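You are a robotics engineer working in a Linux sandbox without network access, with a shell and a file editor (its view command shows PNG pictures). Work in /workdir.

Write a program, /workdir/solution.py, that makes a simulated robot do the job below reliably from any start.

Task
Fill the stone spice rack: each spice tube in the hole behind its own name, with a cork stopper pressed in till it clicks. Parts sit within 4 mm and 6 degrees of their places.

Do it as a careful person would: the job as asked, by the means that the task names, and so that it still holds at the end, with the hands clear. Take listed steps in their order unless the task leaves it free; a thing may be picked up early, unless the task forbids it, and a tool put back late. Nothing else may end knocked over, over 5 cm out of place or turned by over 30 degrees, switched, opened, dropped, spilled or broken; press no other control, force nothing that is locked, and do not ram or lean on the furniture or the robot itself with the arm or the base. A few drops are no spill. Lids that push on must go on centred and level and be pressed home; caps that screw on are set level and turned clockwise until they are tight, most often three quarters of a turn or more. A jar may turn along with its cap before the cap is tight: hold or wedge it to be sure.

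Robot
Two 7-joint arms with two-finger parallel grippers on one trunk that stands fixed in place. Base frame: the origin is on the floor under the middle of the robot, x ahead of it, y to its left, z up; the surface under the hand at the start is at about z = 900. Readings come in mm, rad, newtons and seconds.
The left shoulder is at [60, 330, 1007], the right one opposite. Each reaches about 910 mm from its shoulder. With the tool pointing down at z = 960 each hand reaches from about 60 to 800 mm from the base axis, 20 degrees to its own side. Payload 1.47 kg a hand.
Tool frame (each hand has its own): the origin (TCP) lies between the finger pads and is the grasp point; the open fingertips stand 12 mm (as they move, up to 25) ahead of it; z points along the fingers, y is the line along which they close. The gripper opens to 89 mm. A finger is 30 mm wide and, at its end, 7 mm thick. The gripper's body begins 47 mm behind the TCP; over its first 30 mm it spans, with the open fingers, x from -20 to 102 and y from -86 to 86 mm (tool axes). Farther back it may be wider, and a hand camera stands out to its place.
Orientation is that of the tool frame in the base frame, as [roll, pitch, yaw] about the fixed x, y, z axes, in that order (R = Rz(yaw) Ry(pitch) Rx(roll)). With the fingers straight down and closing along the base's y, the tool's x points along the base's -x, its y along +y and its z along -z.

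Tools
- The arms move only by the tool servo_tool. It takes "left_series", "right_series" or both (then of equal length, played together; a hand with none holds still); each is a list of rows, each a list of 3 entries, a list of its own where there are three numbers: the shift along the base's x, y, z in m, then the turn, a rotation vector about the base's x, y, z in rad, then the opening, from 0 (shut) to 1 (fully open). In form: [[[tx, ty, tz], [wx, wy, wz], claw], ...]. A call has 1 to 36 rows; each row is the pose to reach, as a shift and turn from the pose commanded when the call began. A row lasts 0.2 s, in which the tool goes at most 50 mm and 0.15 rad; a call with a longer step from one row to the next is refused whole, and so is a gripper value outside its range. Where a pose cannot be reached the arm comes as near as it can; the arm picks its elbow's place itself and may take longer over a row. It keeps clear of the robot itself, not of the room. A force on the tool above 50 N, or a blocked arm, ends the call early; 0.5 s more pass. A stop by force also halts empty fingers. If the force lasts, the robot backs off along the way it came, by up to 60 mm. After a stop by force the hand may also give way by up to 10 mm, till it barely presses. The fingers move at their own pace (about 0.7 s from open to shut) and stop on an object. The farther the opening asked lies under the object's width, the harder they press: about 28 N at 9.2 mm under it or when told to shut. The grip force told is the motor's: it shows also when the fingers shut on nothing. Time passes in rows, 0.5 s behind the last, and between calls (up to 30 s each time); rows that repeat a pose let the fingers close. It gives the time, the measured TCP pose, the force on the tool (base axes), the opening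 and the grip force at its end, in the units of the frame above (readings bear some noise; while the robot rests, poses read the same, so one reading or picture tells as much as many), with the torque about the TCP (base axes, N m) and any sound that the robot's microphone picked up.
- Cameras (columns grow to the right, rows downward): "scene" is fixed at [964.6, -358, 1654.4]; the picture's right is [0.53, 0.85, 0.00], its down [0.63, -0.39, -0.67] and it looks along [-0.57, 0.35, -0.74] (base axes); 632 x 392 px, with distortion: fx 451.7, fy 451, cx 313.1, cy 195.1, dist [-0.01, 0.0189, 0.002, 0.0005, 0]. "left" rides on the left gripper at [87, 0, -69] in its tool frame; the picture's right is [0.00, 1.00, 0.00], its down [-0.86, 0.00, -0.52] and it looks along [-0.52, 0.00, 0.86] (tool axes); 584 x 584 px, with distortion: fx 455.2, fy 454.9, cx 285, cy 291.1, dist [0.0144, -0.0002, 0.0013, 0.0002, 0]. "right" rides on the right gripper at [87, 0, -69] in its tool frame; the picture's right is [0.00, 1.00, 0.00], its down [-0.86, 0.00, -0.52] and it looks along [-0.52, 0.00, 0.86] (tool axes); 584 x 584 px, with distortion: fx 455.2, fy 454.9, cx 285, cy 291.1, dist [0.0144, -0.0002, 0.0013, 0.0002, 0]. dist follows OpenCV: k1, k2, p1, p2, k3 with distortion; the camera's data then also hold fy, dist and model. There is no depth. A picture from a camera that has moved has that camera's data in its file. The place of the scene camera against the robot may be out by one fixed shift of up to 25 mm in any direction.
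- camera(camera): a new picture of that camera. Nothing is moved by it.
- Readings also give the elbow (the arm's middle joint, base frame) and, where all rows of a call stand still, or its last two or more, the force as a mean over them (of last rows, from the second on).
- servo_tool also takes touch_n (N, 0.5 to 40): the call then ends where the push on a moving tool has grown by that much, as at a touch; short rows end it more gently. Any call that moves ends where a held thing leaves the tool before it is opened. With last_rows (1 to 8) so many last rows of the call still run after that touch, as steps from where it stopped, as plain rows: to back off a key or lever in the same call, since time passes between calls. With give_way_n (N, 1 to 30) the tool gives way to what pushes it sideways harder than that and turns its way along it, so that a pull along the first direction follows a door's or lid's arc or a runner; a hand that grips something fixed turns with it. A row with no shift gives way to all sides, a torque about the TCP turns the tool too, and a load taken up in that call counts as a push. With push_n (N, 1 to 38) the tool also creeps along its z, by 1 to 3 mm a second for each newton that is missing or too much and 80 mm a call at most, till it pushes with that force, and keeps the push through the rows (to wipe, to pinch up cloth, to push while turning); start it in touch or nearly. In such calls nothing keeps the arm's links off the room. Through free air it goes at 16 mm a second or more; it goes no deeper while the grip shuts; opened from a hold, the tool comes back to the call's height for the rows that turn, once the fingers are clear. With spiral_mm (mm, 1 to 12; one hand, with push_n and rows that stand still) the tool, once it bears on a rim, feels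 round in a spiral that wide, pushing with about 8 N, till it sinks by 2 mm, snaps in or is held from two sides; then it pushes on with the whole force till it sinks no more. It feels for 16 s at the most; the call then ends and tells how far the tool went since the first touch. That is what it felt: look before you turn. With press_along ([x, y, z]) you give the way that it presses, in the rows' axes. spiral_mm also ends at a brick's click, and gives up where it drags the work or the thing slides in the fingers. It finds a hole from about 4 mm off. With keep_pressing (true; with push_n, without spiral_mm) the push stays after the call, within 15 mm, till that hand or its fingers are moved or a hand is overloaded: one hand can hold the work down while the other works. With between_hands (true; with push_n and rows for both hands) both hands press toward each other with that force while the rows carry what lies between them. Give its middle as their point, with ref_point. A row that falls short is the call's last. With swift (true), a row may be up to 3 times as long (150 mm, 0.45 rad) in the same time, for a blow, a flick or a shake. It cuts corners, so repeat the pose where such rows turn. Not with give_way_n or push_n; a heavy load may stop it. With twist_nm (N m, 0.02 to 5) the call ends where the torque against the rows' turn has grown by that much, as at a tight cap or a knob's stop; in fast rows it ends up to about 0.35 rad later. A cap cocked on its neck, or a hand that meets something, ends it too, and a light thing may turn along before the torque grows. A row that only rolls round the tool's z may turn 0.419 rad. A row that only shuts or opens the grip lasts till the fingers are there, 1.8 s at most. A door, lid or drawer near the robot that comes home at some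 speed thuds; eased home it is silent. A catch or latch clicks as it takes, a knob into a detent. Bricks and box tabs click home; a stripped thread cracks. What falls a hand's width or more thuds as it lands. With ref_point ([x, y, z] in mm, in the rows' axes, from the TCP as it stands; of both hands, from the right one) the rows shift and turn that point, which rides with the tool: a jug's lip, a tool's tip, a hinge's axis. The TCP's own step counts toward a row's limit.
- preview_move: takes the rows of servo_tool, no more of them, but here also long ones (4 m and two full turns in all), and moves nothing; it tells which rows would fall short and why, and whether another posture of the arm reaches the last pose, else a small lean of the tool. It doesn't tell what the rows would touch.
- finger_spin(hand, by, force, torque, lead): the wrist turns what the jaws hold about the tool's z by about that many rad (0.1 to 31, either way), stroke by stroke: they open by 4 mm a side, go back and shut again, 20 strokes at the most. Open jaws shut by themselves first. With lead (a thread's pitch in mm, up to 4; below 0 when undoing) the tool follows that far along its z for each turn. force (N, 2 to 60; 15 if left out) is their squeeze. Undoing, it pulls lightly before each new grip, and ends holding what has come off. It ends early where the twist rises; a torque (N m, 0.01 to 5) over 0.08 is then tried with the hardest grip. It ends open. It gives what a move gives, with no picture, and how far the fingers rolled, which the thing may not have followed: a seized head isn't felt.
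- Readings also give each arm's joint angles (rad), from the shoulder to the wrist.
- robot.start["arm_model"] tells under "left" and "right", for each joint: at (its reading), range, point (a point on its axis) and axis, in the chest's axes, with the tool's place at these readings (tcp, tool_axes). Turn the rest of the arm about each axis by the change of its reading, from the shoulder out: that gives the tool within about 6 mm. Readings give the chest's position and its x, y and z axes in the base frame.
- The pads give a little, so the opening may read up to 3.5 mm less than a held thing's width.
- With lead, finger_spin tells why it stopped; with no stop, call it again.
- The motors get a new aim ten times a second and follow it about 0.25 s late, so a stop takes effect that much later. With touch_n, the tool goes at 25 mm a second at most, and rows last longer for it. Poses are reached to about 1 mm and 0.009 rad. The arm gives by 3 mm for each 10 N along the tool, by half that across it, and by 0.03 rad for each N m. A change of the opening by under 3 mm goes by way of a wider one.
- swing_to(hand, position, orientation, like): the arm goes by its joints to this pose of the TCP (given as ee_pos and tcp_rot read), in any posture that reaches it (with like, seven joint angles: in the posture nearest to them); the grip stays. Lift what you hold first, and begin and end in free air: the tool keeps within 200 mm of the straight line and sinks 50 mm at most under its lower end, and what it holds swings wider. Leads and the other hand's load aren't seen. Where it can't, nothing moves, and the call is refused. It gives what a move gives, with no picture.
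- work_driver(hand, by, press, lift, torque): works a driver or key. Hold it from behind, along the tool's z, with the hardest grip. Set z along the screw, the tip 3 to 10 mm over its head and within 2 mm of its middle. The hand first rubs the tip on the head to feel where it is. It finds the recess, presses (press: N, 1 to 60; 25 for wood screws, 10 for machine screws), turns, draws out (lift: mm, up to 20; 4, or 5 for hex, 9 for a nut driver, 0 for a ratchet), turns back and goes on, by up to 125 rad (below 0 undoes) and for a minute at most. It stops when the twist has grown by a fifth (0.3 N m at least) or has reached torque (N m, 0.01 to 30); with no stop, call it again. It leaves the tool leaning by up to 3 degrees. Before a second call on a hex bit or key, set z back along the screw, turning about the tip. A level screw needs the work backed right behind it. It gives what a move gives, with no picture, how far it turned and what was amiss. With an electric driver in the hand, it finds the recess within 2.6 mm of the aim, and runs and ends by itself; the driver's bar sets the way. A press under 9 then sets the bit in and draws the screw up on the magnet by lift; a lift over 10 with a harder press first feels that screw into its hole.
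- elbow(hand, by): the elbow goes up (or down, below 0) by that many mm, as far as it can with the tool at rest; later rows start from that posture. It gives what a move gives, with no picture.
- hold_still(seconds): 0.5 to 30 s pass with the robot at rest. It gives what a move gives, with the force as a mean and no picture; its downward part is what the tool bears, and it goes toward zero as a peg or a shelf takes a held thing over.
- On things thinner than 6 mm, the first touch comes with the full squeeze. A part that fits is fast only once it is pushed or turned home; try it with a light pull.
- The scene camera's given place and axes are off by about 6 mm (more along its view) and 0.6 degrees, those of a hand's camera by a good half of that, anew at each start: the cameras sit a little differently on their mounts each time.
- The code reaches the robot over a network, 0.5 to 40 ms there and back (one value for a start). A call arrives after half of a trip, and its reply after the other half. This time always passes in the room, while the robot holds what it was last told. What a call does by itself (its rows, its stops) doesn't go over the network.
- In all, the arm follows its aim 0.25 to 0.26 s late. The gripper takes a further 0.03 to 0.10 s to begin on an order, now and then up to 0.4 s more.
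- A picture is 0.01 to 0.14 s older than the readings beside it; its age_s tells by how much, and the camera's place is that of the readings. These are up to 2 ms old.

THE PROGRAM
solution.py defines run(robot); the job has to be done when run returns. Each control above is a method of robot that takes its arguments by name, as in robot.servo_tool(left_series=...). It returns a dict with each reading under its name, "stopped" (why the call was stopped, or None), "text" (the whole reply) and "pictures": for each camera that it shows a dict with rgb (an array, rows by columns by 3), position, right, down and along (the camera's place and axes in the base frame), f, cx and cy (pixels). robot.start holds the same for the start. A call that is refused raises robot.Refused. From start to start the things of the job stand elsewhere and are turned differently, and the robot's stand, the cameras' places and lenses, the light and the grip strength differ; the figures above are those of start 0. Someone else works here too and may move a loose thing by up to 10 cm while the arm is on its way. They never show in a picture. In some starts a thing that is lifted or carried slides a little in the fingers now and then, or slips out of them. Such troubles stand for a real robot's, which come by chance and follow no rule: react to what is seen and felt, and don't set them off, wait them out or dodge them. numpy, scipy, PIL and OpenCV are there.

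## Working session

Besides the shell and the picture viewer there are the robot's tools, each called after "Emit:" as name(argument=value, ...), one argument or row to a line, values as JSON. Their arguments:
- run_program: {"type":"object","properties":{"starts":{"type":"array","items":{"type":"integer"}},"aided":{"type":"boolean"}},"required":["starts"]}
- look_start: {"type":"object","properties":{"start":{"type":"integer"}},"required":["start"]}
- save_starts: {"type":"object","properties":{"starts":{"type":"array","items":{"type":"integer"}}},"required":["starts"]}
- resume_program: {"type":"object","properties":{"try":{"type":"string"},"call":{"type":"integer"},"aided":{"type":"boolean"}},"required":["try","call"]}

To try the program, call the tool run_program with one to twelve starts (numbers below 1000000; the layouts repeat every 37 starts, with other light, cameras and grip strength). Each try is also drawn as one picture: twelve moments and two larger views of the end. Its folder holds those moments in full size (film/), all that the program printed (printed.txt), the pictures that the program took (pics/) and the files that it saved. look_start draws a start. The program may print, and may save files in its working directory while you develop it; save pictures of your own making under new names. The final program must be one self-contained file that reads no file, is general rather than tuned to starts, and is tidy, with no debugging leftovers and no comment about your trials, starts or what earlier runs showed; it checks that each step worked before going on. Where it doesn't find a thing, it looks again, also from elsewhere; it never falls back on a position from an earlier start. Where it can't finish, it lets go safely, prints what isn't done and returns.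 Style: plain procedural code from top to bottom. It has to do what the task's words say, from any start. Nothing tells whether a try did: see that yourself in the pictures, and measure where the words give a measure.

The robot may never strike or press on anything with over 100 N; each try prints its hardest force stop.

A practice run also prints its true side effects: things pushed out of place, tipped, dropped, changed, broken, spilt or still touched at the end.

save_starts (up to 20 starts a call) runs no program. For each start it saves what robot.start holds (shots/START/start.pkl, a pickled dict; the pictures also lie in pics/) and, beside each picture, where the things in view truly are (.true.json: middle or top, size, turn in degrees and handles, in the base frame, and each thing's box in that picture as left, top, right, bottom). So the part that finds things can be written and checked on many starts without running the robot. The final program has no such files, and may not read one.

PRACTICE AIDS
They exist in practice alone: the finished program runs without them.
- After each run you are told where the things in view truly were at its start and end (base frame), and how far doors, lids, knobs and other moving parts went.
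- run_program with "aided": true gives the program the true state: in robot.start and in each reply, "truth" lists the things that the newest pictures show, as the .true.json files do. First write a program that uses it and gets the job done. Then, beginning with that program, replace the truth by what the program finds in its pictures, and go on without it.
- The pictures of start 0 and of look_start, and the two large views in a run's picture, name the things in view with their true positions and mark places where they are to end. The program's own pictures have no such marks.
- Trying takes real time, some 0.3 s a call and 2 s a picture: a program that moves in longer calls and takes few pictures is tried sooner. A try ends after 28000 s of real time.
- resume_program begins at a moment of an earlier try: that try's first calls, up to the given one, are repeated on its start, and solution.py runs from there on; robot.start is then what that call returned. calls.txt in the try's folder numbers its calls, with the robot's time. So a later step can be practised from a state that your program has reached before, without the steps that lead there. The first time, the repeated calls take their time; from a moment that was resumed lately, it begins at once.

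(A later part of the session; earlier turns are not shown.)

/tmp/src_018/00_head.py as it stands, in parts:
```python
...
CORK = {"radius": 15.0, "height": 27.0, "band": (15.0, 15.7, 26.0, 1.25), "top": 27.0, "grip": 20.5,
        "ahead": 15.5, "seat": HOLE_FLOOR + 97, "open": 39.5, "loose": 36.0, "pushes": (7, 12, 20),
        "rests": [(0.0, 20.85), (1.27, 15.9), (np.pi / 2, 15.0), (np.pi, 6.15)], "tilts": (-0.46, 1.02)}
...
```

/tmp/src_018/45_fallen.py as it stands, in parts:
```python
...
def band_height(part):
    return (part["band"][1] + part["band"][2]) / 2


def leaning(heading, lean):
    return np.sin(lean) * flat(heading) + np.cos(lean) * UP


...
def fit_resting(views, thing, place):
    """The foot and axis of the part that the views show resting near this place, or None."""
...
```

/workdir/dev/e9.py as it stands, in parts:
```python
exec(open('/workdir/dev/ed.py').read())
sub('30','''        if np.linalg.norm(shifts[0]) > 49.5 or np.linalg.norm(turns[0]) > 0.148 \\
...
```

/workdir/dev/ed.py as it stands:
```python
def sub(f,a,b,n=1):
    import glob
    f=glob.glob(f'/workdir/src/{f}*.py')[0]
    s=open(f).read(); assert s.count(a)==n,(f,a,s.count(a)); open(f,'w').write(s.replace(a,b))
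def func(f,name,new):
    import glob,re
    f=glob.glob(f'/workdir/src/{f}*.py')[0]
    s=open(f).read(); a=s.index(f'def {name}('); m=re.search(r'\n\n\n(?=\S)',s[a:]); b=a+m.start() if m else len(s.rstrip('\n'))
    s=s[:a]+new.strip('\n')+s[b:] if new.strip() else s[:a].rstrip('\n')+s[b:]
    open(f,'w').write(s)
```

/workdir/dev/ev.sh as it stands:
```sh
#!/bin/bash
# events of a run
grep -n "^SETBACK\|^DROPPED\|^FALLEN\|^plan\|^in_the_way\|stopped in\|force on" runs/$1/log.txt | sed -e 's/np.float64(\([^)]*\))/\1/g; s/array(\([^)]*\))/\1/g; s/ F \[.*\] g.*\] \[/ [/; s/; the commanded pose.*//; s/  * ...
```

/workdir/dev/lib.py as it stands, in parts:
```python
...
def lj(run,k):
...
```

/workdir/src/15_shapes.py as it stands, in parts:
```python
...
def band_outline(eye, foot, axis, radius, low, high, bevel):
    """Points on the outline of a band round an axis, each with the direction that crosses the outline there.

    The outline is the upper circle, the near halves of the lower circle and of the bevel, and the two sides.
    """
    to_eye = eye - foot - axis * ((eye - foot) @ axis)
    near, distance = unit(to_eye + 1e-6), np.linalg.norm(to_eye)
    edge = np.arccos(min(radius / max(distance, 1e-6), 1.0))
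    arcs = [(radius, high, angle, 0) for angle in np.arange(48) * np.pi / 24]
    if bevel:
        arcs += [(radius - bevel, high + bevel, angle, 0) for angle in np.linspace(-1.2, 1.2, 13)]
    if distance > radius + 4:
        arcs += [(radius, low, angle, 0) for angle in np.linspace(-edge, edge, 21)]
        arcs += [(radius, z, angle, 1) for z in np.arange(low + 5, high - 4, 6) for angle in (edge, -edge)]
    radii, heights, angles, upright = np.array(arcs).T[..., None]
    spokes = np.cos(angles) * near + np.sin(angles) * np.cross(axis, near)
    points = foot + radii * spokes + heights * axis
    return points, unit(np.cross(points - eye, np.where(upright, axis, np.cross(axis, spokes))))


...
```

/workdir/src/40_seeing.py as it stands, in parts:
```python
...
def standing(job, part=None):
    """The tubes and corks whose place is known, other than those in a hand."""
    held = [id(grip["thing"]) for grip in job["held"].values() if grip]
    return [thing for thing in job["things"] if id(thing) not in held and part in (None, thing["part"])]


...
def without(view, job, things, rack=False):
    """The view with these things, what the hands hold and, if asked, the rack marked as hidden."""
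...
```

View /workdir/dev/v.jpg

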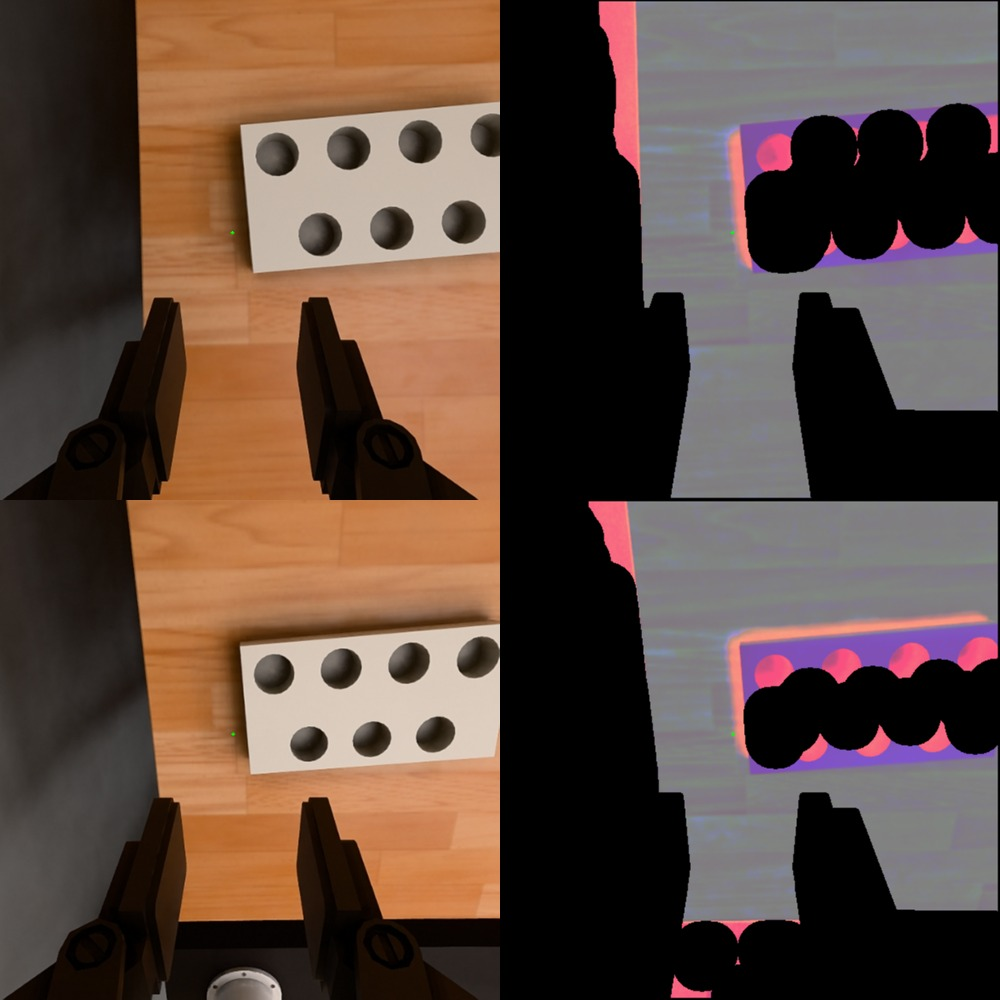

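```bash
cd /workdir && cat > /tmp/e4.py <<'E'
exec(open('dev/ed.py').read())
sub('15','''    The outline is the upper circle, the near halves of the lower circle and of the bevel, and the two sides.
    """
''','''    The outline is the circle that faces the eye, the near halves of the other one and of the bevel, and the two sides.
    """
    sides = np.arange(low + 5, high - 4, 6)
    if (eye - foot) @ axis < low:
        low, high, bevel = high, low, 0
''')
sub('15','for z in np.arange(low + 5, high - 4, 6) for angle','for z in sides for angle')
E
cp -r src /tmp/src_pre; python /tmp/e4.py
cat > dev/t39.py <<'E'
exec(open('/workdir/dev/lib.py').read())
import re,sys
cv2.setNumThreads(1)
from multiprocessing import Pool
def log(*a): LOG.append(a)
C=[]
for d in sorted(glob.glob('/workdir/runs/01[4-8]*')):
    run=d.split('/')[-1]
    try: L=open(d+'/log.txt').read().split('\n')
    except: continue
    pic=0;blk=[]
    for l in L+['']:
        if l.startswith('fit_resting'):
            n=[float(x) for x in re.findall(r'-?\d+\.?\d*',l)]; blk.append(n)
        else:
            if blk:
                if any(abs(b[5]-np.pi/2)>0.01 for b in blk):
                    b=max(blk,key=lambda b:b[0]+b[1]); C.append((run,pic,np.array([b[2],b[3],915.]),b[0],b[1]))
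                blk=[]
            if l.startswith('  PIC'): pic=int(l.split()[1])
print(len(C))
def one(c):
    global LOG; LOG=[]
    run,pic,place,l0,s0=c
    J=[lj(run,k) for k in (pic-1,pic)]; job=J[0][0]
    for k in ('lying',): job.setdefault(k,{})
    fit_resting([without(x[2],job,standing(job),rack=True) for x in J],{'part':CORK},place)
    L=sorted(LOG,key=lambda a:-a[1]-a[2]); b=L[0]; a=leaning(b[3][2],b[4]); c=b[3][:2]+a[:2]*(13.5-band_height(CORK))
    T=[t for t in J[1][0]['truth'] if 'cork' in t['name'] and t['centre'][2]<925]
    t=min(T,key=lambda t:np.linalg.norm(c-t['centre'][:2])) if T else None
    e=np.linalg.norm(c-t['centre'][:2]) if t else 999
    return run,pic,place,e,(t['tilt'] if e<25 else -1),np.degrees(b[4]),b[1],b[2],l0,s0
o=Pool(2).map(one,C)
pickle.dump(o,open('/tmp/t39.pkl','wb'))
for x in sorted(o,key=lambda x:(x[4],x[6]+x[7])): print(f"{x[0][:3]}/{x[0][9:]}/{x[1]} {x[2][:2].round()} e{x[3]:.1f} t{x[4]}>{x[5]:.0f} {x[6]:.2f}+{x[7]:.2f} was {x[8]}+{x[9]}")
E
time python dev/t39.py
```

```text
203
018/302/157 [375.  62.] e312.7 t-1>90 0.17+0.00 was 0.17+0.0
015/100/121 [819. 342.] e465.0 t-1>90 0.02+0.32 was 0.01+0.39
018/312/90 [467. -50.] e135.4 t-1>73 0.25+0.17 was 0.23+0.18
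018/239/83 [373.  53.] e200.7 t-1>90 0.19+0.29 was 0.17+0.31
018/302/151 [ 372. -155.] e164.4 t-1>73 0.13+0.45 was 0.03+0.0
015/4/84 [ 776. -530.] e323.3 t-1>90 0.32+0.31 was 0.37+0.21
014/101/72 [ 833. -442.] e225.9 t-1>90 0.16+0.50 was 0.25+0.34
014/109/138 [558. 232.] e267.1 t-1>90 0.23+0.44 was 0.81+0.37
015/100/132 [ 320. -191.] e75.9 t-1>90 0.15+0.52 was 0.07+0.62
014/101/74 [ 794. -433.] e187.7 t-1>73 0.42+0.26 was 0.48+0.22
018/308/100 [ 375. -152.] e114.8 t-1>90 0.10+0.58 was 0.01+0.0
015/4/86 [ 777. -534.] e320.9 t-1>90 0.45+0.24 was 0.44+0.21
018/239/86 [ 790. -352.] e115.6 t-1>90 0.25+0.44 was 0.25+0.43
014/101/70 [ 797. -432.] e201.8 t-1>90 0.45+0.25 was 0.5+0.25
015/109/104 [ 473. -315.] e115.7 t-1>90 0.21+0.56 was 0.21+0.53
015/100/115 [ 777. -340.] e262.5 t-1>90 0.46+0.35 was 0.48+0.35
014/109/157 [ 825. -431.] e53.4 t-1>90 0.33+0.54 was 0.34+0.3
014/109/131 [ 555. -110.] e68.0 t-1>0 0.49+0.42 was 0.54+0.44
015/4/82 [ 731. -495.] e271.4 t-1>90 0.52+0.39 was 0.52+0.39
015/100/142 [629. 426.] e463.0 t-1>73 0.40+0.52 was 0.43+0.41
014/109/135 [ 825. -432.] e57.0 t-1>90 0.33+0.60 was 0.52+0.38
014/109/159 [ 560. -102.] e67.5 t-1>73 0.50+0.44 was 0.51+0.45
015/100/113 [ 765. -327.] e263.8 t-1>90 0.46+0.48 was 0.45+0.51
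015/111/139 [ 458. -221.] e51.9 t-1>73 0.42+0.52 was 0.48+0.48
018/302/185 [714.  38.] e330.6 t-1>90 0.49+0.45 was 0.48+0.54
018/302/165 [652. 329.] e570.3 t-1>90 0.41+0.54 was 0.41+0.58
018/302/118 [633. 328.] e552.1 t-1>90 0.40+0.58 was 0.4+0.58
018/302/201 [636. 406.] e643.4 t-1>90 0.30+0.70 was 0.4+0.46
018/302/160 [714.  38.] e328.7 t-1>90 0.48+0.54 was 0.5+0.54
018/302/113 [714.  37.] e328.9 t-1>90 0.50+0.59 was 0.5+0.52
018/302/204 [589. 324.] e556.4 t-1>90 0.48+0.63 was 0.47+0.65
018/302/217 [590. 324.] e556.0 t-1>90 0.46+0.68 was 0.48+0.65
018/302/167 [596. 324.] e556.6 t-1>90 0.47+0.71 was 0.48+0.63
018/302/116 [591. 324.] e534.1 t-1>90 0.48+0.72 was 0.48+0.57
018/302/190 [589. 324.] e555.7 t-1>90 0.47+0.76 was 0.47+0.74
018/312/92 [622. -86.] e0.8 t0>0 0.62+0.74 was 0.62+0.74
018/312/84 [579. -29.] e0.6 t0>0 0.75+0.70 was 0.75+0.7
015/4/97 [ 480. -221.] e0.5 t0>0 0.89+0.63 was 0.89+0.64
018/308/93 [ 510. -219.] e0.7 t0>0 0.87+0.65 was 0.87+0.63
018/239/67 [ 465. -253.] e1.1 t0>0 0.84+0.70 was 0.84+0.67
015/103/78 [ 529. -160.] e0.9 t0>0 0.84+0.72 was 0.84+0.71
018/239/118 [460. -38.] e1.1 t0>0 0.90+0.66 was 0.9+0.66
018/314/113 [ 457. -141.] e0.3 t0>0 0.94+0.63 was 0.94+0.65
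015/100/193 [409.  -3.] e0.8 t0>0 0.91+0.66 was 0.91+0.66
017/198/82 [ 530. -111.] e0.7 t0>0 0.89+0.68 was 0.89+0.67
018/308/103 [ 455. -210.] e0.7 t0>0 0.89+0.68 was 0.89+0.67
018/320/100 [ 530. -159.] e1.0 t0>0 0.92+0.65 was 0.92+0.65
015/100/174 [504.  38.] e0.4 t0>0 0.88+0.70 was 0.88+0.71
017/239/89 [ 684. -249.] e1.1 t0>0 0.91+0.67 was 0.91+0.68
018/304/115 [ 541. -180.] e0.3 t0>0 0.88+0.70 was 0.88+0.69
015/4/69 [ 535. -348.] e0.3 t0>0 0.88+0.71 was 0.88+0.71
018/316/158 [528. -27.] e0.9 t0>0 0.93+0.66 was 0.93+0.66
018/308/128 [ 501. -127.] e0.9 t0>0 0.88+0.72 was 0.88+0.73
018/312/114 [549. -30.] e0.6 t0>0 0.85+0.75 was 0.85+0.74
017/222/72 [ 405. -219.] e0.7 t0>0 0.87+0.74 was 0.87+0.73
018/300/111 [ 478. -219.] e1.6 t0>0 0.89+0.72 was 0.89+0.72
018/300/133 [ 474. -223.] e1.1 t0>0 0.89+0.72 was 0.89+0.72
015/4/119 [ 480. -221.] e0.4 t0>0 0.89+0.73 was 0.89+0.73
018/308/141 [ 591. -117.] e1.0 t0>0 0.90+0.72 was 0.9+0.73
018/314/78 [467. 110.] e0.6 t0>0 0.90+0.73 was 0.9+0.72
018/314/119 [ 391. -149.] e0.6 t0>0 0.93+0.71 was 0.93+0.72
015/111/165 [ 510. -119.] e0.5 t0>0 0.92+0.73 was 0.92+0.72
017/205/59 [561. -89.] e0.3 t0>0 0.91+0.74 was 0.91+0.72
017/214/92 [ 530. -160.] e0.7 t0>0 0.89+0.76 was 0.89+0.76
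018/320/142 [ 573. -291.] e0.9 t0>0 0.91+0.74 was 0.91+0.74
015/111/179 [ 420. -140.] e0.8 t0>0 0.92+0.74 was 0.92+0.75
018/310/167 [501. -39.] e0.4 t0>0 0.92+0.74 was 0.92+0.74
018/318/99 [577.   1.] e1.0 t0>0 0.88+0.79 was 0.88+0.78
014/104/84 [ 507. -335.] e0.9 t0>0 0.93+0.75 was 0.94+0.75
015/104/79 [509.   1.] e1.2 t0>0 0.90+0.78 was 0.9+0.77
015/109/85 [580. -20.] e0.3 t0>0 0.93+0.75 was 0.93+0.75
018/302/86 [537.  33.] e0.4 t0>0 0.89+0.79 was 0.89+0.79
018/306/72 [578.  71.] e0.9 t0>0 0.91+0.77 was 0.91+0.77
018/310/190 [499. -40.] e0.7 t0>0 0.91+0.77 was 0.91+0.77
015/109/111 [ 635. -364.] e1.1 t0>0 0.93+0.76 was 0.93+0.77
015/111/151 [ 421. -142.] e0.4 t0>0 0.93+0.76 was 0.93+0.77
015/111/212 [ 419. -140.] e0.8 t0>0 0.92+0.77 was 0.93+0.77
018/316/128 [529. -29.] e0.2 t0>0 0.93+0.76 was 0.93+0.77
015/109/145 [580. -20.] e1.3 t0>0 0.93+0.78 was 0.93+0.78
015/109/131 [580. -20.] e0.8 t0>0 0.93+0.79 was 0.93+0.79
018/306/97 [576.  75.] e0.4 t0>0 0.93+0.79 was 0.93+0.79
014/109/144 [ 571. -415.] e1.1 t0>0 0.91+0.82 was 0.92+0.82
015/100/161 [413.   2.] e0.9 t0>0 0.94+0.80 was 0.94+0.8
018/302/65 [ 726. -230.] e1.4 t0>0 0.91+0.83 was 0.91+0.84
018/304/93 [672.  28.] e0.4 t0>0 0.94+0.82 was 0.94+0.82
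014/100/81 [354.  -3.] e1.7 t73>73 0.66+0.48 was 0.69+0.43
018/314/75 [465. 105.] e1.4 t73>73 0.77+0.37 was 0.77+0.4
017/198/78 [ 539. -119.] e0.6 t73>73 0.76+0.39 was 0.77+0.4
018/312/111 [ 658. -340.] e0.6 t73>73 0.72+0.43 was 0.72+0.45
018/312/81 [574. -26.] e0.3 t73>73 0.70+0.47 was 0.7+0.45
018/318/96 [ 601. -385.] e1.0 t73>73 0.79+0.39 was 0.79+0.4
014/101/80 [508. -94.] e0.2 t73>73 0.77+0.42 was 0.76+0.47
015/100/158 [415.  -6.] e1.5 t73>73 0.79+0.40 was 0.79+0.39
018/310/161 [ 504. -287.] e2.5 t73>73 0.69+0.50 was 0.7+0.42
018/310/149 [ 516. -278.] e0.7 t73>73 0.72+0.48 was 0.72+0.5
018/312/78 [574. -28.] e0.3 t73>73 0.71+0.49 was 0.69+0.5
018/304/89 [ 550. -179.] e1.4 t73>73 0.77+0.44 was 0.77+0.42
018/316/125 [514. -25.] e1.7 t73>73 0.78+0.43 was 0.78+0.44
015/111/189 [ 518. -125.] e0.5 t73>73 0.77+0.45 was 0.77+0.44
015/111/223 [ 519. -119.] e0.4 t73>73 0.78+0.44 was 0.78+0.45
018/310/155 [ 514. -280.] e0.9 t73>73 0.72+0.51 was 0.72+0.51
015/111/220 [ 522. -119.] e0.7 t73>73 0.79+0.45 was 0.83+0.42
018/306/68 [ 503. -209.] e1.0 t73>73 0.78+0.46 was 0.78+0.39
018/308/125 [ 509. -127.] e0.8 t73>73 0.79+0.45 was 0.79+0.48
018/310/184 [525. -30.] e0.7 t73>73 0.83+0.42 was 0.81+0.48
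018/310/164 [ 553. -121.] e1.4 t73>73 0.80+0.46 was 0.8+0.46
018/312/75 [586. -36.] e1.0 t73>73 0.78+0.48 was 0.78+0.48
014/103/109 [487.  78.] e0.9 t73>73 0.86+0.42 was 0.87+0.49
018/304/112 [ 515. -378.] e0.9 t73>73 0.80+0.48 was 0.81+0.47
014/109/166 [526. -24.] e0.8 t73>73 0.80+0.49 was 0.82+0.45
015/111/192 [ 509. -120.] e0.7 t73>73 0.82+0.47 was 0.82+0.47
015/111/198 [ 510. -120.] e0.9 t73>73 0.82+0.48 was 0.82+0.48
014/103/208 [ 547. -352.] e0.2 t73>73 0.84+0.46 was 0.86+0.49
014/103/212 [ 547. -353.] e0.6 t73>73 0.84+0.46 was 0.85+0.45
014/103/204 [ 547. -352.] e0.2 t73>73 0.84+0.47 was 0.86+0.49
015/111/195 [ 511. -118.] e1.2 t73>73 0.83+0.48 was 0.83+0.46
015/111/229 [ 520. -120.] e1.1 t73>73 0.79+0.52 was 0.78+0.52
018/300/105 [ 459. -357.] e2.0 t73>73 0.86+0.45 was 0.86+0.47
018/308/135 [ 711. -174.] e1.7 t73>73 0.82+0.50 was 0.82+0.5
014/109/197 [ 744. -263.] e1.1 t73>73 0.80+0.52 was 0.81+0.54
014/103/220 [ 546. -352.] e0.2 t73>73 0.83+0.50 was 0.84+0.52
015/104/129 [ 481. -219.] e0.6 t73>73 0.79+0.54 was 0.79+0.52
018/300/101 [ 461. -356.] e1.4 t73>73 0.86+0.47 was 0.86+0.46
014/109/201 [ 744. -263.] e1.3 t73>73 0.82+0.52 was 0.82+0.54
015/111/226 [ 520. -118.] e1.0 t73>73 0.80+0.54 was 0.8+0.54
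014/109/193 [ 743. -263.] e1.2 t73>73 0.81+0.54 was 0.82+0.54
015/100/190 [401.  -1.] e0.9 t73>73 0.83+0.52 was 0.83+0.54
018/300/89 [ 470. -352.] e1.8 t73>73 0.88+0.48 was 0.88+0.47
018/308/138 [ 547. -248.] e0.7 t73>73 0.84+0.52 was 0.85+0.49
014/103/224 [ 547. -352.] e0.6 t73>73 0.83+0.54 was 0.85+0.52
015/104/140 [ 481. -219.] e0.9 t73>73 0.79+0.58 was 0.79+0.6
014/109/189 [ 743. -263.] e1.1 t73>73 0.82+0.56 was 0.83+0.56
015/103/85 [ 770. -381.] e0.2 t73>73 0.88+0.50 was 0.88+0.53
015/103/97 [ 770. -381.] e0.5 t73>73 0.87+0.51 was 0.88+0.52
015/109/82 [571. -34.] e0.6 t73>73 0.81+0.57 was 0.81+0.55
018/300/108 [ 546. -198.] e1.2 t73>73 0.87+0.51 was 0.87+0.52
018/314/110 [ 463. -146.] e1.5 t73>73 0.83+0.55 was 0.82+0.5
014/103/106 [460.  59.] e0.3 t73>73 0.81+0.58 was 0.83+0.61
014/103/200 [ 547. -352.] e0.5 t73>73 0.85+0.54 was 0.87+0.57
017/214/86 [ 681. -295.] e0.4 t73>73 0.88+0.51 was 0.88+0.49
018/308/90 [ 504. -217.] e1.2 t73>73 0.87+0.52 was 0.87+0.53
014/104/78 [ 543. -323.] e1.0 t73>73 0.80+0.60 was 0.83+0.58
014/109/185 [ 744. -263.] e1.3 t73>73 0.82+0.58 was 0.83+0.57
015/104/150 [ 481. -219.] e0.8 t73>73 0.79+0.61 was 0.79+0.59
015/4/116 [ 479. -418.] e0.9 t73>73 0.85+0.55 was 0.85+0.51
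018/300/97 [ 466. -353.] e1.2 t73>73 0.88+0.52 was 0.88+0.52
014/103/216 [ 547. -352.] e0.2 t73>73 0.84+0.57 was 0.86+0.58
014/102/86 [ 687. -174.] e1.2 t73>73 0.86+0.55 was 0.89+0.57
014/103/112 [480.  57.] e0.4 t73>73 0.86+0.55 was 0.88+0.55
015/103/89 [ 770. -381.] e0.5 t73>73 0.88+0.53 was 0.88+0.53
015/103/93 [ 770. -381.] e0.5 t73>73 0.88+0.53 was 0.88+0.52
015/111/217 [ 510. -121.] e1.0 t73>73 0.80+0.62 was 0.81+0.61
018/320/97 [ 478. -379.] e0.4 t73>73 0.85+0.58 was 0.85+0.6
014/102/89 [522. 121.] e0.6 t73>73 0.88+0.55 was 0.89+0.57
014/103/178 [481.  56.] e0.8 t73>73 0.87+0.56 was 0.89+0.53
015/4/94 [ 474. -224.] e0.4 t73>73 0.89+0.54 was 0.88+0.57
018/239/115 [ 536. -186.] e1.5 t73>73 0.88+0.55 was 0.9+0.59
018/300/93 [ 468. -353.] e1.7 t73>73 0.88+0.55 was 0.88+0.55
015/104/98 [ 481. -219.] e0.6 t73>73 0.80+0.64 was 0.8+0.62
015/104/76 [503.  -6.] e0.5 t73>73 0.87+0.58 was 0.87+0.6
014/101/106 [ 493. -121.] e0.3 t73>73 0.85+0.61 was 0.88+0.6
015/111/148 [ 423. -141.] e0.7 t73>73 0.88+0.58 was 0.88+0.57
017/214/89 [ 539. -158.] e0.8 t73>73 0.90+0.57 was 0.9+0.56
018/239/112 [451. -41.] e1.8 t73>73 0.90+0.57 was 0.9+0.58
018/302/83 [534.  24.] e0.6 t73>73 0.85+0.62 was 0.85+0.62
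018/316/152 [ 761. -201.] e1.1 t73>73 0.90+0.57 was 0.89+0.55
015/111/142 [ 707. -236.] e0.4 t73>73 0.87+0.61 was 0.87+0.6
018/310/187 [ 496. -154.] e1.0 t73>73 0.88+0.63 was 0.88+0.63
018/316/155 [ 534. -144.] e0.9 t73>73 0.92+0.60 was 0.92+0.62
014/102/108 [ 545. -138.] e0.9 t73>73 0.87+0.66 was 0.91+0.63
015/111/145 [ 420. -140.] e1.0 t73>73 0.91+0.66 was 0.91+0.64
018/314/72 [ 483. -221.] e1.8 t84>73 0.83+0.40 was 0.81+0.45
018/306/91 [ 742. -217.] e13.4 t90>90 0.69+0.48 was 0.81+0.37
014/104/103 [ 441. -390.] e1.1 t90>90 0.75+0.49 was 0.85+0.49
018/300/130 [ 488. -355.] e2.4 t90>73 0.88+0.39 was 0.86+0.42
018/314/107 [ 454. -140.] e1.8 t90>73 0.84+0.43 was 0.83+0.41
018/304/86 [ 625. -182.] e0.6 t180>180 0.78+0.45 was 0.79+0.56
018/302/154 [ 527. -210.] e1.4 t180>180 0.58+0.69 was 0.57+0.45
018/239/109 [ 522. -208.] e1.8 t180>180 0.78+0.52 was 0.8+0.52
018/302/148 [ 527. -210.] e1.3 t180>180 0.60+0.71 was 0.58+0.41
018/308/87 [ 572. -257.] e1.3 t180>180 0.71+0.60 was 0.71+0.54
015/4/91 [ 556. -278.] e0.5 t180>180 0.77+0.58 was 0.77+0.45
018/302/179 [ 527. -211.] e1.3 t180>180 0.60+0.77 was 0.51+0.54
014/100/78 [529. -93.] e0.6 t180>180 0.75+0.63 was 0.8+0.5
018/314/97 [587. -69.] e0.6 t180>180 0.74+0.65 was 0.75+0.5
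018/314/104 [587. -70.] e0.8 t180>180 0.73+0.66 was 0.72+0.53
018/302/105 [ 520. -219.] e1.3 t180>180 0.60+0.80 was 0.6+0.4
014/103/103 [ 632. -147.] e0.7 t180>180 0.74+0.70 was 0.76+0.5
014/100/74 [529. -93.] e0.7 t180>180 0.77+0.71 was 0.8+0.48
017/198/75 [ 636. -439.] e0.4 t180>180 0.72+0.76 was 0.71+0.45
018/308/122 [ 773. -272.] e1.2 t180>180 0.73+0.76 was 0.73+0.49
015/104/73 [ 532. -248.] e1.1 t180>180 0.73+0.77 was 0.72+0.42
015/100/187 [ 395. -230.] e1.2 t180>180 0.81+0.72 was 0.81+0.48
014/101/77 [ 662. -226.] e1.2 t180>180 0.79+0.75 was 0.81+0.47
018/316/122 [ 542. -357.] e1.6 t180>180 0.82+0.72 was 0.81+0.53
015/111/186 [ 579. -124.] e0.0 t180>180 0.75+0.81 was 0.75+0.5
018/302/80 [ 504. -381.] e1.2 t180>180 0.78+0.78 was 0.77+0.47
015/100/155 [ 671. -184.] e0.6 t180>180 0.77+0.80 was 0.76+0.53
014/109/163 [ 644. -270.] e0.9 t180>180 0.77+0.82 was 0.79+0.38
014/101/103 [ 563. -271.] e0.5 t180>180 0.77+0.84 was 0.79+0.49
015/109/107 [ 592. -341.] e0.4 t180>180 0.80+0.84 was 0.8+0.47
015/109/79 [ 717. -415.] e1.3 t180>180 0.78+0.87 was 0.78+0.44
018/312/72 [684. -80.] e0.8 t180>180 0.80+0.91 was 0.78+0.48
real	6m48.746s
user	11m35.369s
sys	0m7.015s
```

```bash
cd /workdir && sed -i 's/    return run,pic,place,e,(t\[.tilt.\] if e<25 else -1),np.degrees(b\[4\]),b\[1\],b\[2\],l0,s0/    return run,pic,place,e,(t["tilt"] if e<25 else -1),np.degrees(b[4]),b[1],b[2],l0,s0,LOG,T/' dev/t39.py && (python dev/t39.py > /tmp/t39.out 2>&1 &) ; sed -n 301,3110p runs/018_start316/log.txt | grep -n "^is_seated\|^find_tubes\|^SETBACK\|^TRUTH orange\|^spot_tube" | cut -c1-140 | awk -F: '{printf "%s | ", $0} NR%3==0{print ""}' | head -60
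```

```text
1:SETBACK a part slipped out of the fingers | 17:find_tubes 0 5 0 | 22:spot_tube [645.   390.13 908.  ] 0.69 [0.66 0.74] | 
23:spot_tube [695.54 314.4  908.  ] 0.68 [0.69 0.74] | 24:spot_tube [641.65 342.05 908.  ] 0.63 [0.51 0.65] | 25:spot_tube [702.59 410.01 908.  ] 0.77 [0.8  0.82] | 
26:spot_tube [638.96 127.28 900.  ] 0.31 [0.32 0.36] | 27:find_tubes 4 5 12.344186623059734 | 33:find_tubes 4 5 12.344186623059734 | 
38:find_tubes 4 5 12.344186623059734 | 48:find_tubes 4 5 12.344186623059734 | 58:find_tubes 4 5 12.344186623059734 | 
69:spot_tube [ 649.69 -232.18  900.  ] 0.22 [0.11 0.36 0.62] | 70:spot_tube [ 621.55 -151.13  900.  ] 0.19 [0.17 0.53 0.56] | 71:spot_tube [ 399.44 -127.05  908.  ] 0.21 [0.   0.36 0.43] | 
72:find_tubes 4 5 12.344186623059734 | 79:find_tubes 4 5 12.344186623059734 | 90:is_seated [ 0.42 -0.05  0.  ] 0.28 | 
96:is_seated [ 1.41  2.22 -0.  ] 0.42 | 102:is_seated [0.05 0.69 0.  ] 0.25 | 275:is_seated [ 0.2  -1.27  0.  ] 0.89 | 
324:is_seated [0.45 0.53 0.  ] 0.89 | 368:is_seated [-0.43 -0.41 -0.  ] 0.86 | 411:is_seated [0.29 0.63 0.  ] 0.86 | 
462:is_seated [-0.26 -1.52 -0.  ] 0.93 | 511:is_seated [-1.01  0.5  -0.  ] 0.93 | 540:SETBACK a part slipped out of the fingers | 
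556:find_tubes 0 1 0 | 561:find_tubes 0 1 0 | 565:spot_tube [663.91  61.09 900.  ] 0.34 [0.33 0.5  0.56] | 
566:spot_tube [622.04 116.36 900.  ] 0.35 [0.17 0.43 0.5 ] | 567:find_tubes 0 1 0 | 572:spot_tube [666.04  68.38 900.  ] 0.28 [0.   0.32 0.42] | 
573:find_tubes 0 1 0 | 578:spot_tube [553.83 173.71 900.  ] 0.45 [0.   0.38 0.56] | 579:spot_tube [583.19 144.9  900.  ] 0.47 [0.   0.4  0.48] | 
580:spot_tube [603.79 114.51 900.  ] 0.56 [0.   0.4  0.69] | 581:find_tubes 0 1 0 | 587:spot_tube [695.47 313.57 908.  ] 0.34 [0.   0.37 0.43] | 
588:spot_tube [692.   267.54 908.  ] 0.3 [0.14 0.37 0.42] | 589:spot_tube [553.83 173.71 900.  ] 0.45 [0.   0.38 0.56] | 590:spot_tube [583.19 144.9  900.  ] 0.47 [0.   0.4  0.48] | 
591:spot_tube [603.79 114.51 900.  ] 0.56 [0.   0.4  0.69] | 592:find_tubes 0 1 0 | 599:find_tubes 0 1 0 | 
606:find_tubes 0 1 0 | 619:is_seated [0.4  1.07 0.  ] 0.28 | 624:is_seated [ 1.79  1.76 -0.  ] 0.35 | 
629:is_seated [-0.5   0.38  0.  ] 0.31 | 1024:is_seated [ 0.63  0.32 -0.  ] 0.85 | 1071:is_seated [-0.59  0.96 -0.  ] 0.95 | 
1097:SETBACK a part slipped out of the fingers | 1115:find_tubes 0 1 0 | 1120:spot_tube [621.03 118.8  900.  ] 0.24 [0.35 0.39] | 
1121:find_tubes 0 1 0 | 1126:spot_tube [666.81  60.55 900.  ] 0.35 [0.   0.44 0.48] | 1127:spot_tube [694.95 403.48 908.  ] 0.26 [0.   0.31 0.33] | 
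1128:spot_tube [620.95 117.35 900.  ] 0.28 [0.29 0.3  0.47] | 1129:find_tubes 0 1 0 | 1134:find_tubes 0 1 0 | 
1140:spot_tube [583.44 140.35 900.  ] 0.51 [0.   0.57 0.58] | 1141:spot_tube [684.87 255.31 908.  ] 0.17 [0.19 0.31 0.36] | 1142:spot_tube [604.43 115.19 900.  ] 0.39 [0.   0.38 0.47] | 
1143:spot_tube [633.44  83.37 900.  ] 0.47 [0.   0.57 0.67] | 1144:find_tubes 1 1 1000.0 | 1145:TRUTH orange peel tube [583.4 140.3 900. ] [-6203.6 15871.3]  | 
1290:SETBACK no hand can get there | 1315:find_tubes 0 1 0 | 1320:spot_tube [529.45 -20.3  900.  ] 0.22 [0.32 0.32] | 
1321:spot_tube [629.02  95.74 900.  ] 0.55 [0.42 0.59] | 1322:spot_tube [569.38 159.55 900.  ] 0.27 [0.3  0.56] | 1323:find_tubes 1 1 1000.0 | 
1324:TRUTH orange peel tube [629.   95.7 900. ] [-6158.  15826.7]  | 1348:SETBACK no hand can get there | 1376:find_tubes 0 1 0 | 
1381:find_tubes 0 1 0 | 1386:find_tubes 0 1 0 | 1391:spot_tube [676.56  33.35 900.  ] 0.37 [0.   0.46 0.47] | 
1392:find_tubes 0 1 0 | 1398:spot_tube [658.49  42.44 900.  ] 0.38 [0.   0.38 0.56] | 1399:find_tubes 0 1 0 | 
1404:spot_tube [658.49  42.44 900.  ] 0.38 [0.   0.38 0.56] | 1405:find_tubes 0 1 0 | 1412:find_tubes 0 1 0 | 
1425:find_tubes 0 1 0 | 1451:is_seated [0.35 0.09 0.  ] 0.25 | 1457:is_seated [ 2.41  2.14 -0.  ] 0.56 | 
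1473:is_seated [0.5  0.15 0.  ] 0.26 | 1705:is_seated [ 0.16  0.43 -0.  ] 0.94 | 1754:is_seated [-0.79 -0.06 -0.  ] 0.89 | 
1755:SETBACK a part is missing | 1771:find_tubes 0 1 0 | 1775:spot_tube [619.72 118.52 900.  ] 0.25 [0.32 0.42] | 
1776:find_tubes 0 1 0 | 1780:spot_tube [621.27 117.23 900.  ] 0.36 [0.31 0.39 0.45] | 1781:spot_tube [560.75 191.63 900.  ] 0.25 [0.27 0.41 0.55] | 
1782:find_tubes 0 1 0 | 1787:spot_tube [605.09 120.35 900.  ] 0.36 [0.   0.35 0.38] | 1788:find_tubes 0 1 0 | 
1793:spot_tube [583.64 144.39 900.  ] 0.44 [0.   0.45 0.75] | 1794:spot_tube [633.08  83.59 900.  ] 0.61 [0.   0.52 0.79] | 1795:spot_tube [604.9  118.65 900.  ] 0.47 [0.   0.48 0.54] | 
1796:find_tubes 1 1 1000.0 | 1797:TRUTH orange peel tube [633.1  83.6 900. ] [-6153.9 15814.6]  | 1813:SETBACK no hand can get there | 
1836:find_tubes 0 1 0 | 1841:find_tubes 0 1 0 | 1846:find_tubes 0 1 0 | 
1851:spot_tube [575.72 148.36 900.  ] 0.38 [0.   0.56 0.61] | 1852:find_tubes 0 1 0 | 1857:find_tubes 0 1 0 | 
1862:find_tubes 0 1 0 | 1869:find_tubes 0 1 0 | 1879:find_tubes 0 1 0 | 
1897:is_seated [ 0.01 -0.1   0.  ] 0.26 | 1903:is_seated [ 2.3   1.73 -0.  ] 0.61 | 2027:is_seated [-2.47 -1.93  0.  ] 0.41 | 
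2034:is_seated [ 2.96  2.04 -0.  ] 0.4 | 2051:is_seated [-1.26 -0.62 -0.  ] 0.23 | 2052:SETBACK a tube is not in its hole | 
2066:find_tubes 0 1 0 | 2071:find_tubes 0 1 0 | 2076:find_tubes 0 1 0 | 
2081:find_tubes 0 1 0 | 2086:find_tubes 0 1 0 | 2091:find_tubes 0 1 0 | 
2097:find_tubes 0 1 0 | 2106:find_tubes 0 1 0 | 2113:is_seated [-0.6   0.25 -0.  ] 0.26 | 
2119:is_seated [0. 0. 0.] 0.0 | 2135:is_seated [-0.16 -0.6   0.  ] 0.25 | 2324:SETBACK a part is missing | 
2348:find_tubes 0 1 0 | 2353:find_tubes 0 1 0 | 2358:spot_tube [670.16  56.75 900.  ] 0.33 [0.   0.44 0.44] | 
2359:spot_tube [617.57 120.5  900.  ] 0.35 [0.26 0.43 0.52] | 2360:find_tubes 0 1 0 | 2365:spot_tube [605.02 120.24 900.  ] 0.36 [0.   0.31 0.45] | 
2366:spot_tube [666.19  68.46 900.  ] 0.28 [0.   0.32 0.43] | 2367:find_tubes 0 1 0 | 2373:spot_tube [583.26 142.34 900.  ] 0.5 [0.   0.44 0.67] | 
2374:spot_tube [633.49  83.54 900.  ] 0.37 [0.   0.57 0.61] | 2375:find_tubes 0 1 0 | 2381:spot_tube [583.26 142.34 900.  ] 0.5 [0.   0.44 0.67] | 
2382:spot_tube [691.92 267.59 908.  ] 0.31 [0.12 0.35 0.42] | 2383:spot_tube [633.49  83.54 900.  ] 0.37 [0.   0.57 0.61] | 2384:find_tubes 0 1 0 | 
2391:find_tubes 0 1 0 | 2397:find_tubes 0 1 0 | 2420:is_seated [ 1.19 -0.48  0.  ] 0.22 | 
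2426:is_seated [2.23 1.8  0.  ] 0.61 | 2545:is_seated [-1.89 -1.61  0.  ] 0.3 | 2551:is_seated [0. 0. 0.] 0.0 | 
2567:is_seated [-0.46 -0.67 -0.  ] 0.32 | 2568:SETBACK a tube is not in its hole | 2582:find_tubes 0 1 0 | 
2587:find_tubes 0 1 0 | 2592:find_tubes 0 1 0 | 2597:find_tubes 0 1 0 | 
2602:find_tubes 0 1 0 | 2607:find_tubes 0 1 0 | 2613:find_tubes 0 1 0 | 
2623:find_tubes 0 1 0 | 2630:is_seated [-0.19  0.08  0.  ] 0.26 | 2636:is_seated [ 1.96  1.8  -0.  ] 0.61 | 
2782:is_seated [-2.63 -2.36  0.  ] 0.49 | 2788:is_seated [ 2.96  1.36 -0.  ] 0.51 | 2806:is_seated [ 0.11 -0.03  0.  ] 0.28 | 
2807:SETBACK a tube is not in its hole | 
```

```bash
cd /workdir && cat > /tmp/t2.py <<'E'
import glob,re,numpy as np
R=[]
for f in sorted(glob.glob('runs/01[5-8]*/log.txt')):
    for i,l in enumerate(open(f)):
        if l.startswith('is_seated'):
            n=[float(x) for x in re.findall(r'-?\d+\.?\d*',l)]; R.append((n[3],np.hypot(n[0],n[1]),f[5:-8],i+1))
print(len(R))
for r in sorted(R):
    if 0.5<r[0]<0.74 or (r[0]>=0.74 and r[1]>1.9): print(r[0],round(r[1],1),r[2],r[3], end=' | ')
E
python /tmp/t2.py; for r in 300 310; do echo; echo == $r; dev/ev.sh 018_start$r 130 | grep -v "^[0-9]*:plan \[[0-9.]*, [0-9.]*, \|stopped in\|the force\|since the first" ; done
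```

```text
646
0.51 1.8 018_start308 380 | 0.51 3.1 018_start304 382 | 0.51 3.3 018_start316 3088 | 0.52 2.1 018_start308 391 | 0.56 3.2 018_start316 1757 | 0.61 2.7 018_start316 2936 | 0.61 2.9 018_start316 2726 | 0.61 2.9 018_start316 2203 | 0.63 1.0 017_start222 484 | 0.64 1.2 017_start198 219 | 0.68 1.1 015_start104 590 | 0.69 1.9 017_start198 463 | 0.73 1.7 018_start310 1250 | 0.89 1.9 015_start104 876 | 0.93 1.9 018_start312 591 | 
== 300
297:DROPPED orange peel [ 549.7 -246.4 1190.6]
298:SETBACK a part slipped out of the fingers
431:FALLEN orange peel [ 611.61 -282.38 913.5 ] [ 0.45 -0.89 0. ] ('orange peel tube', [604.0, -291.0, 914.0], -136.0, 90)
432:plan [3.12, 'right', -1.11, -0.31, 1.57]
840:DROPPED cork [ 555. -385.8 1036.7]
841:SETBACK a part slipped out of the fingers
890:FALLEN cork [ 463.82 -348.65 913.72] [ 0.86 -0.43 0.3 ] ('cork stopper', [465.0, -350.0, 914.0], -112.0, 73)
891:plan [10.93, 'right', -1.01, 0.0, 0.0]
899:SETBACK the fingers did not close on the part
948:FALLEN cork [ 461.8 -349.64 913.72] [ 0.86 -0.42 0.3 ] ('cork stopper', [463.0, -351.0, 914.0], -113.0, 73)
949:plan [11.73, 'right', 2.13, 0.0, 0.0]
960:SETBACK the fingers did not close on the part
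1010:FALLEN cork [ 459.6 -349.83 913.72] [ 0.86 -0.42 0.3 ] ('cork stopper', [460.0, -351.0, 914.0], -114.0, 73)
1011:plan [13.88, 'right', -0.94, 0.1, 0.0]
1019:SETBACK the fingers did not close on the part
1067:FALLEN cork [ 455.41 -352.67 913.72] [ 0.81 -0.51 0.3 ] ('cork stopper', [456.0, -354.0, 914.0], -117.0, 73)
1068:plan [14.95, 'right', 2.2, 0.0, 0.0]
1080:SETBACK the fingers did not close on the part
1133:FALLEN cork [ 452.81 -353.48 913.72] [ 0.79 -0.54 0.3 ] ('cork stopper', [454.0, -355.0, 914.0], -121.0, 73)
1134:plan [15.55, 'right', -0.73, 0.63, 0.0]
1193:FALLEN cork [ 539.08 -200.91 913.72] [0.89 0.35 0.3 ] ('cork stopper', [540.0, -202.0, 914.0], -66.0, 73)
1194:plan [1.27, 'right', 0.37, -0.26, 1.27]
1246:FALLEN cork [ 478.31 -218.54 913.5 ] [0. 0. 1.] ('cork stopper', [479.0, -220.0, 913.0], -45.0, 0)
1376:DROPPED cork [ 493.1 -386.6 1011.8]
1377:SETBACK a part slipped out of the fingers
1415:FALLEN cork [ 482.93 -360.57 913.72] [0.58 0.76 0.3 ] ('cork stopper', [482.0, -363.0, 915.0], -31.0, 90)
1416:plan [1.49, 'right', 0.92, -0.26, 1.27]
1464:FALLEN cork [ 473.71 -222.93 913.5 ] [0. 0. 1.] ('cork stopper', [474.0, -224.0, 913.0], -139.0, 0)

== 310
1:plant [883.74 258.36 900. ]
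281:DROPPED allspice [ 516.7 -36.4 1174.5]
282:SETBACK a part slipped out of the fingers
347:SETBACK a part is no longer where it was
445:SETBACK a part is no longer where it was
543:SETBACK a part is no longer where it was
627:SETBACK the tubes can't be told apart
894:FALLEN allspice [ 614.13 -123.25 913.5 ] [0.98 0.21 0. ] ('allspice tube', [620.0, -122.0, 914.0], -76.0, 90)
895:plan [2.05, 'right', 0.21, 0.94, 0.0]
965:FALLEN allspice [ 548.18 -133.45 913.5 ] [ 1. -0.09 0. ] ('allspice tube', [548.0, -133.0, 913.0], -95.0, 90)
966:plan [1.78, 'right', -0.09, -0.31, 1.57]
1381:DROPPED cork [ 522.4 -190.9 1031.2]
1382:SETBACK a part slipped out of the fingers
1460:FALLEN cork [ 517.29 -284.98 913.72] [-0.23 0.93 0.3 ] ('cork stopper', [518.0, -285.0, 914.0], -60.0, 73)
1461:plan [11.29, 'right', -0.8, 0.1, 0.0]
1468:SETBACK the fingers did not close on the part
1533:FALLEN cork [ 516.06 -287.07 913.72] [-0.21 0.93 0.3 ] ('cork stopper', [517.0, -287.0, 914.0], -42.0, 73)
1534:plan [11.74, 'right', 2.34, 0.0, 0.0]
1544:SETBACK the fingers did not close on the part
1612:FALLEN cork [ 507.66 -293.23 913.72] [-0.54 0.79 0.3 ] ('cork stopper', [507.0, -293.0, 914.0], -121.0, 73)
1613:plan [3.16, 'right', -0.97, 0.16, 0.0]
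1668:FALLEN cork [ 559.7 -118.66 913.72] [-0.88 -0.38 0.3 ] ('cork stopper', [560.0, -119.0, 914.0], -43.0, 73)
1669:plan [1.27, 'right', 0.41, 0.84, -1.27]
1717:FALLEN cork [501.19 -38.62 913.5 ] [0. 0. 1.] ('cork stopper', [501.0, -39.0, 913.0], -45.0, 0)
1835:DROPPED cork [ 491.3 -62.8 1011.9]
1836:SETBACK a part slipped out of the fingers
1875:FALLEN cork [519.23 -34.9 913.72] [0.72 0.62 0.3 ] ('cork stopper', [520.0, -34.0, 914.0], -54.0, 73)
1876:plan [0.03, 'right', 0.71, 0.31, 0.0]
1935:FALLEN cork [ 489.01 -156.71 913.72] [0.9 0.31 0.3 ] ('cork stopper', [490.0, -157.0, 914.0], -71.0, 73)
1936:plan [1.27, 'right', 0.33, -0.26, 1.27]
1984:FALLEN cork [498.86 -40.3 913.5 ] [0. 0. 1.] ('cork stopper', [499.0, -41.0, 913.0], -43.0, 0)
```

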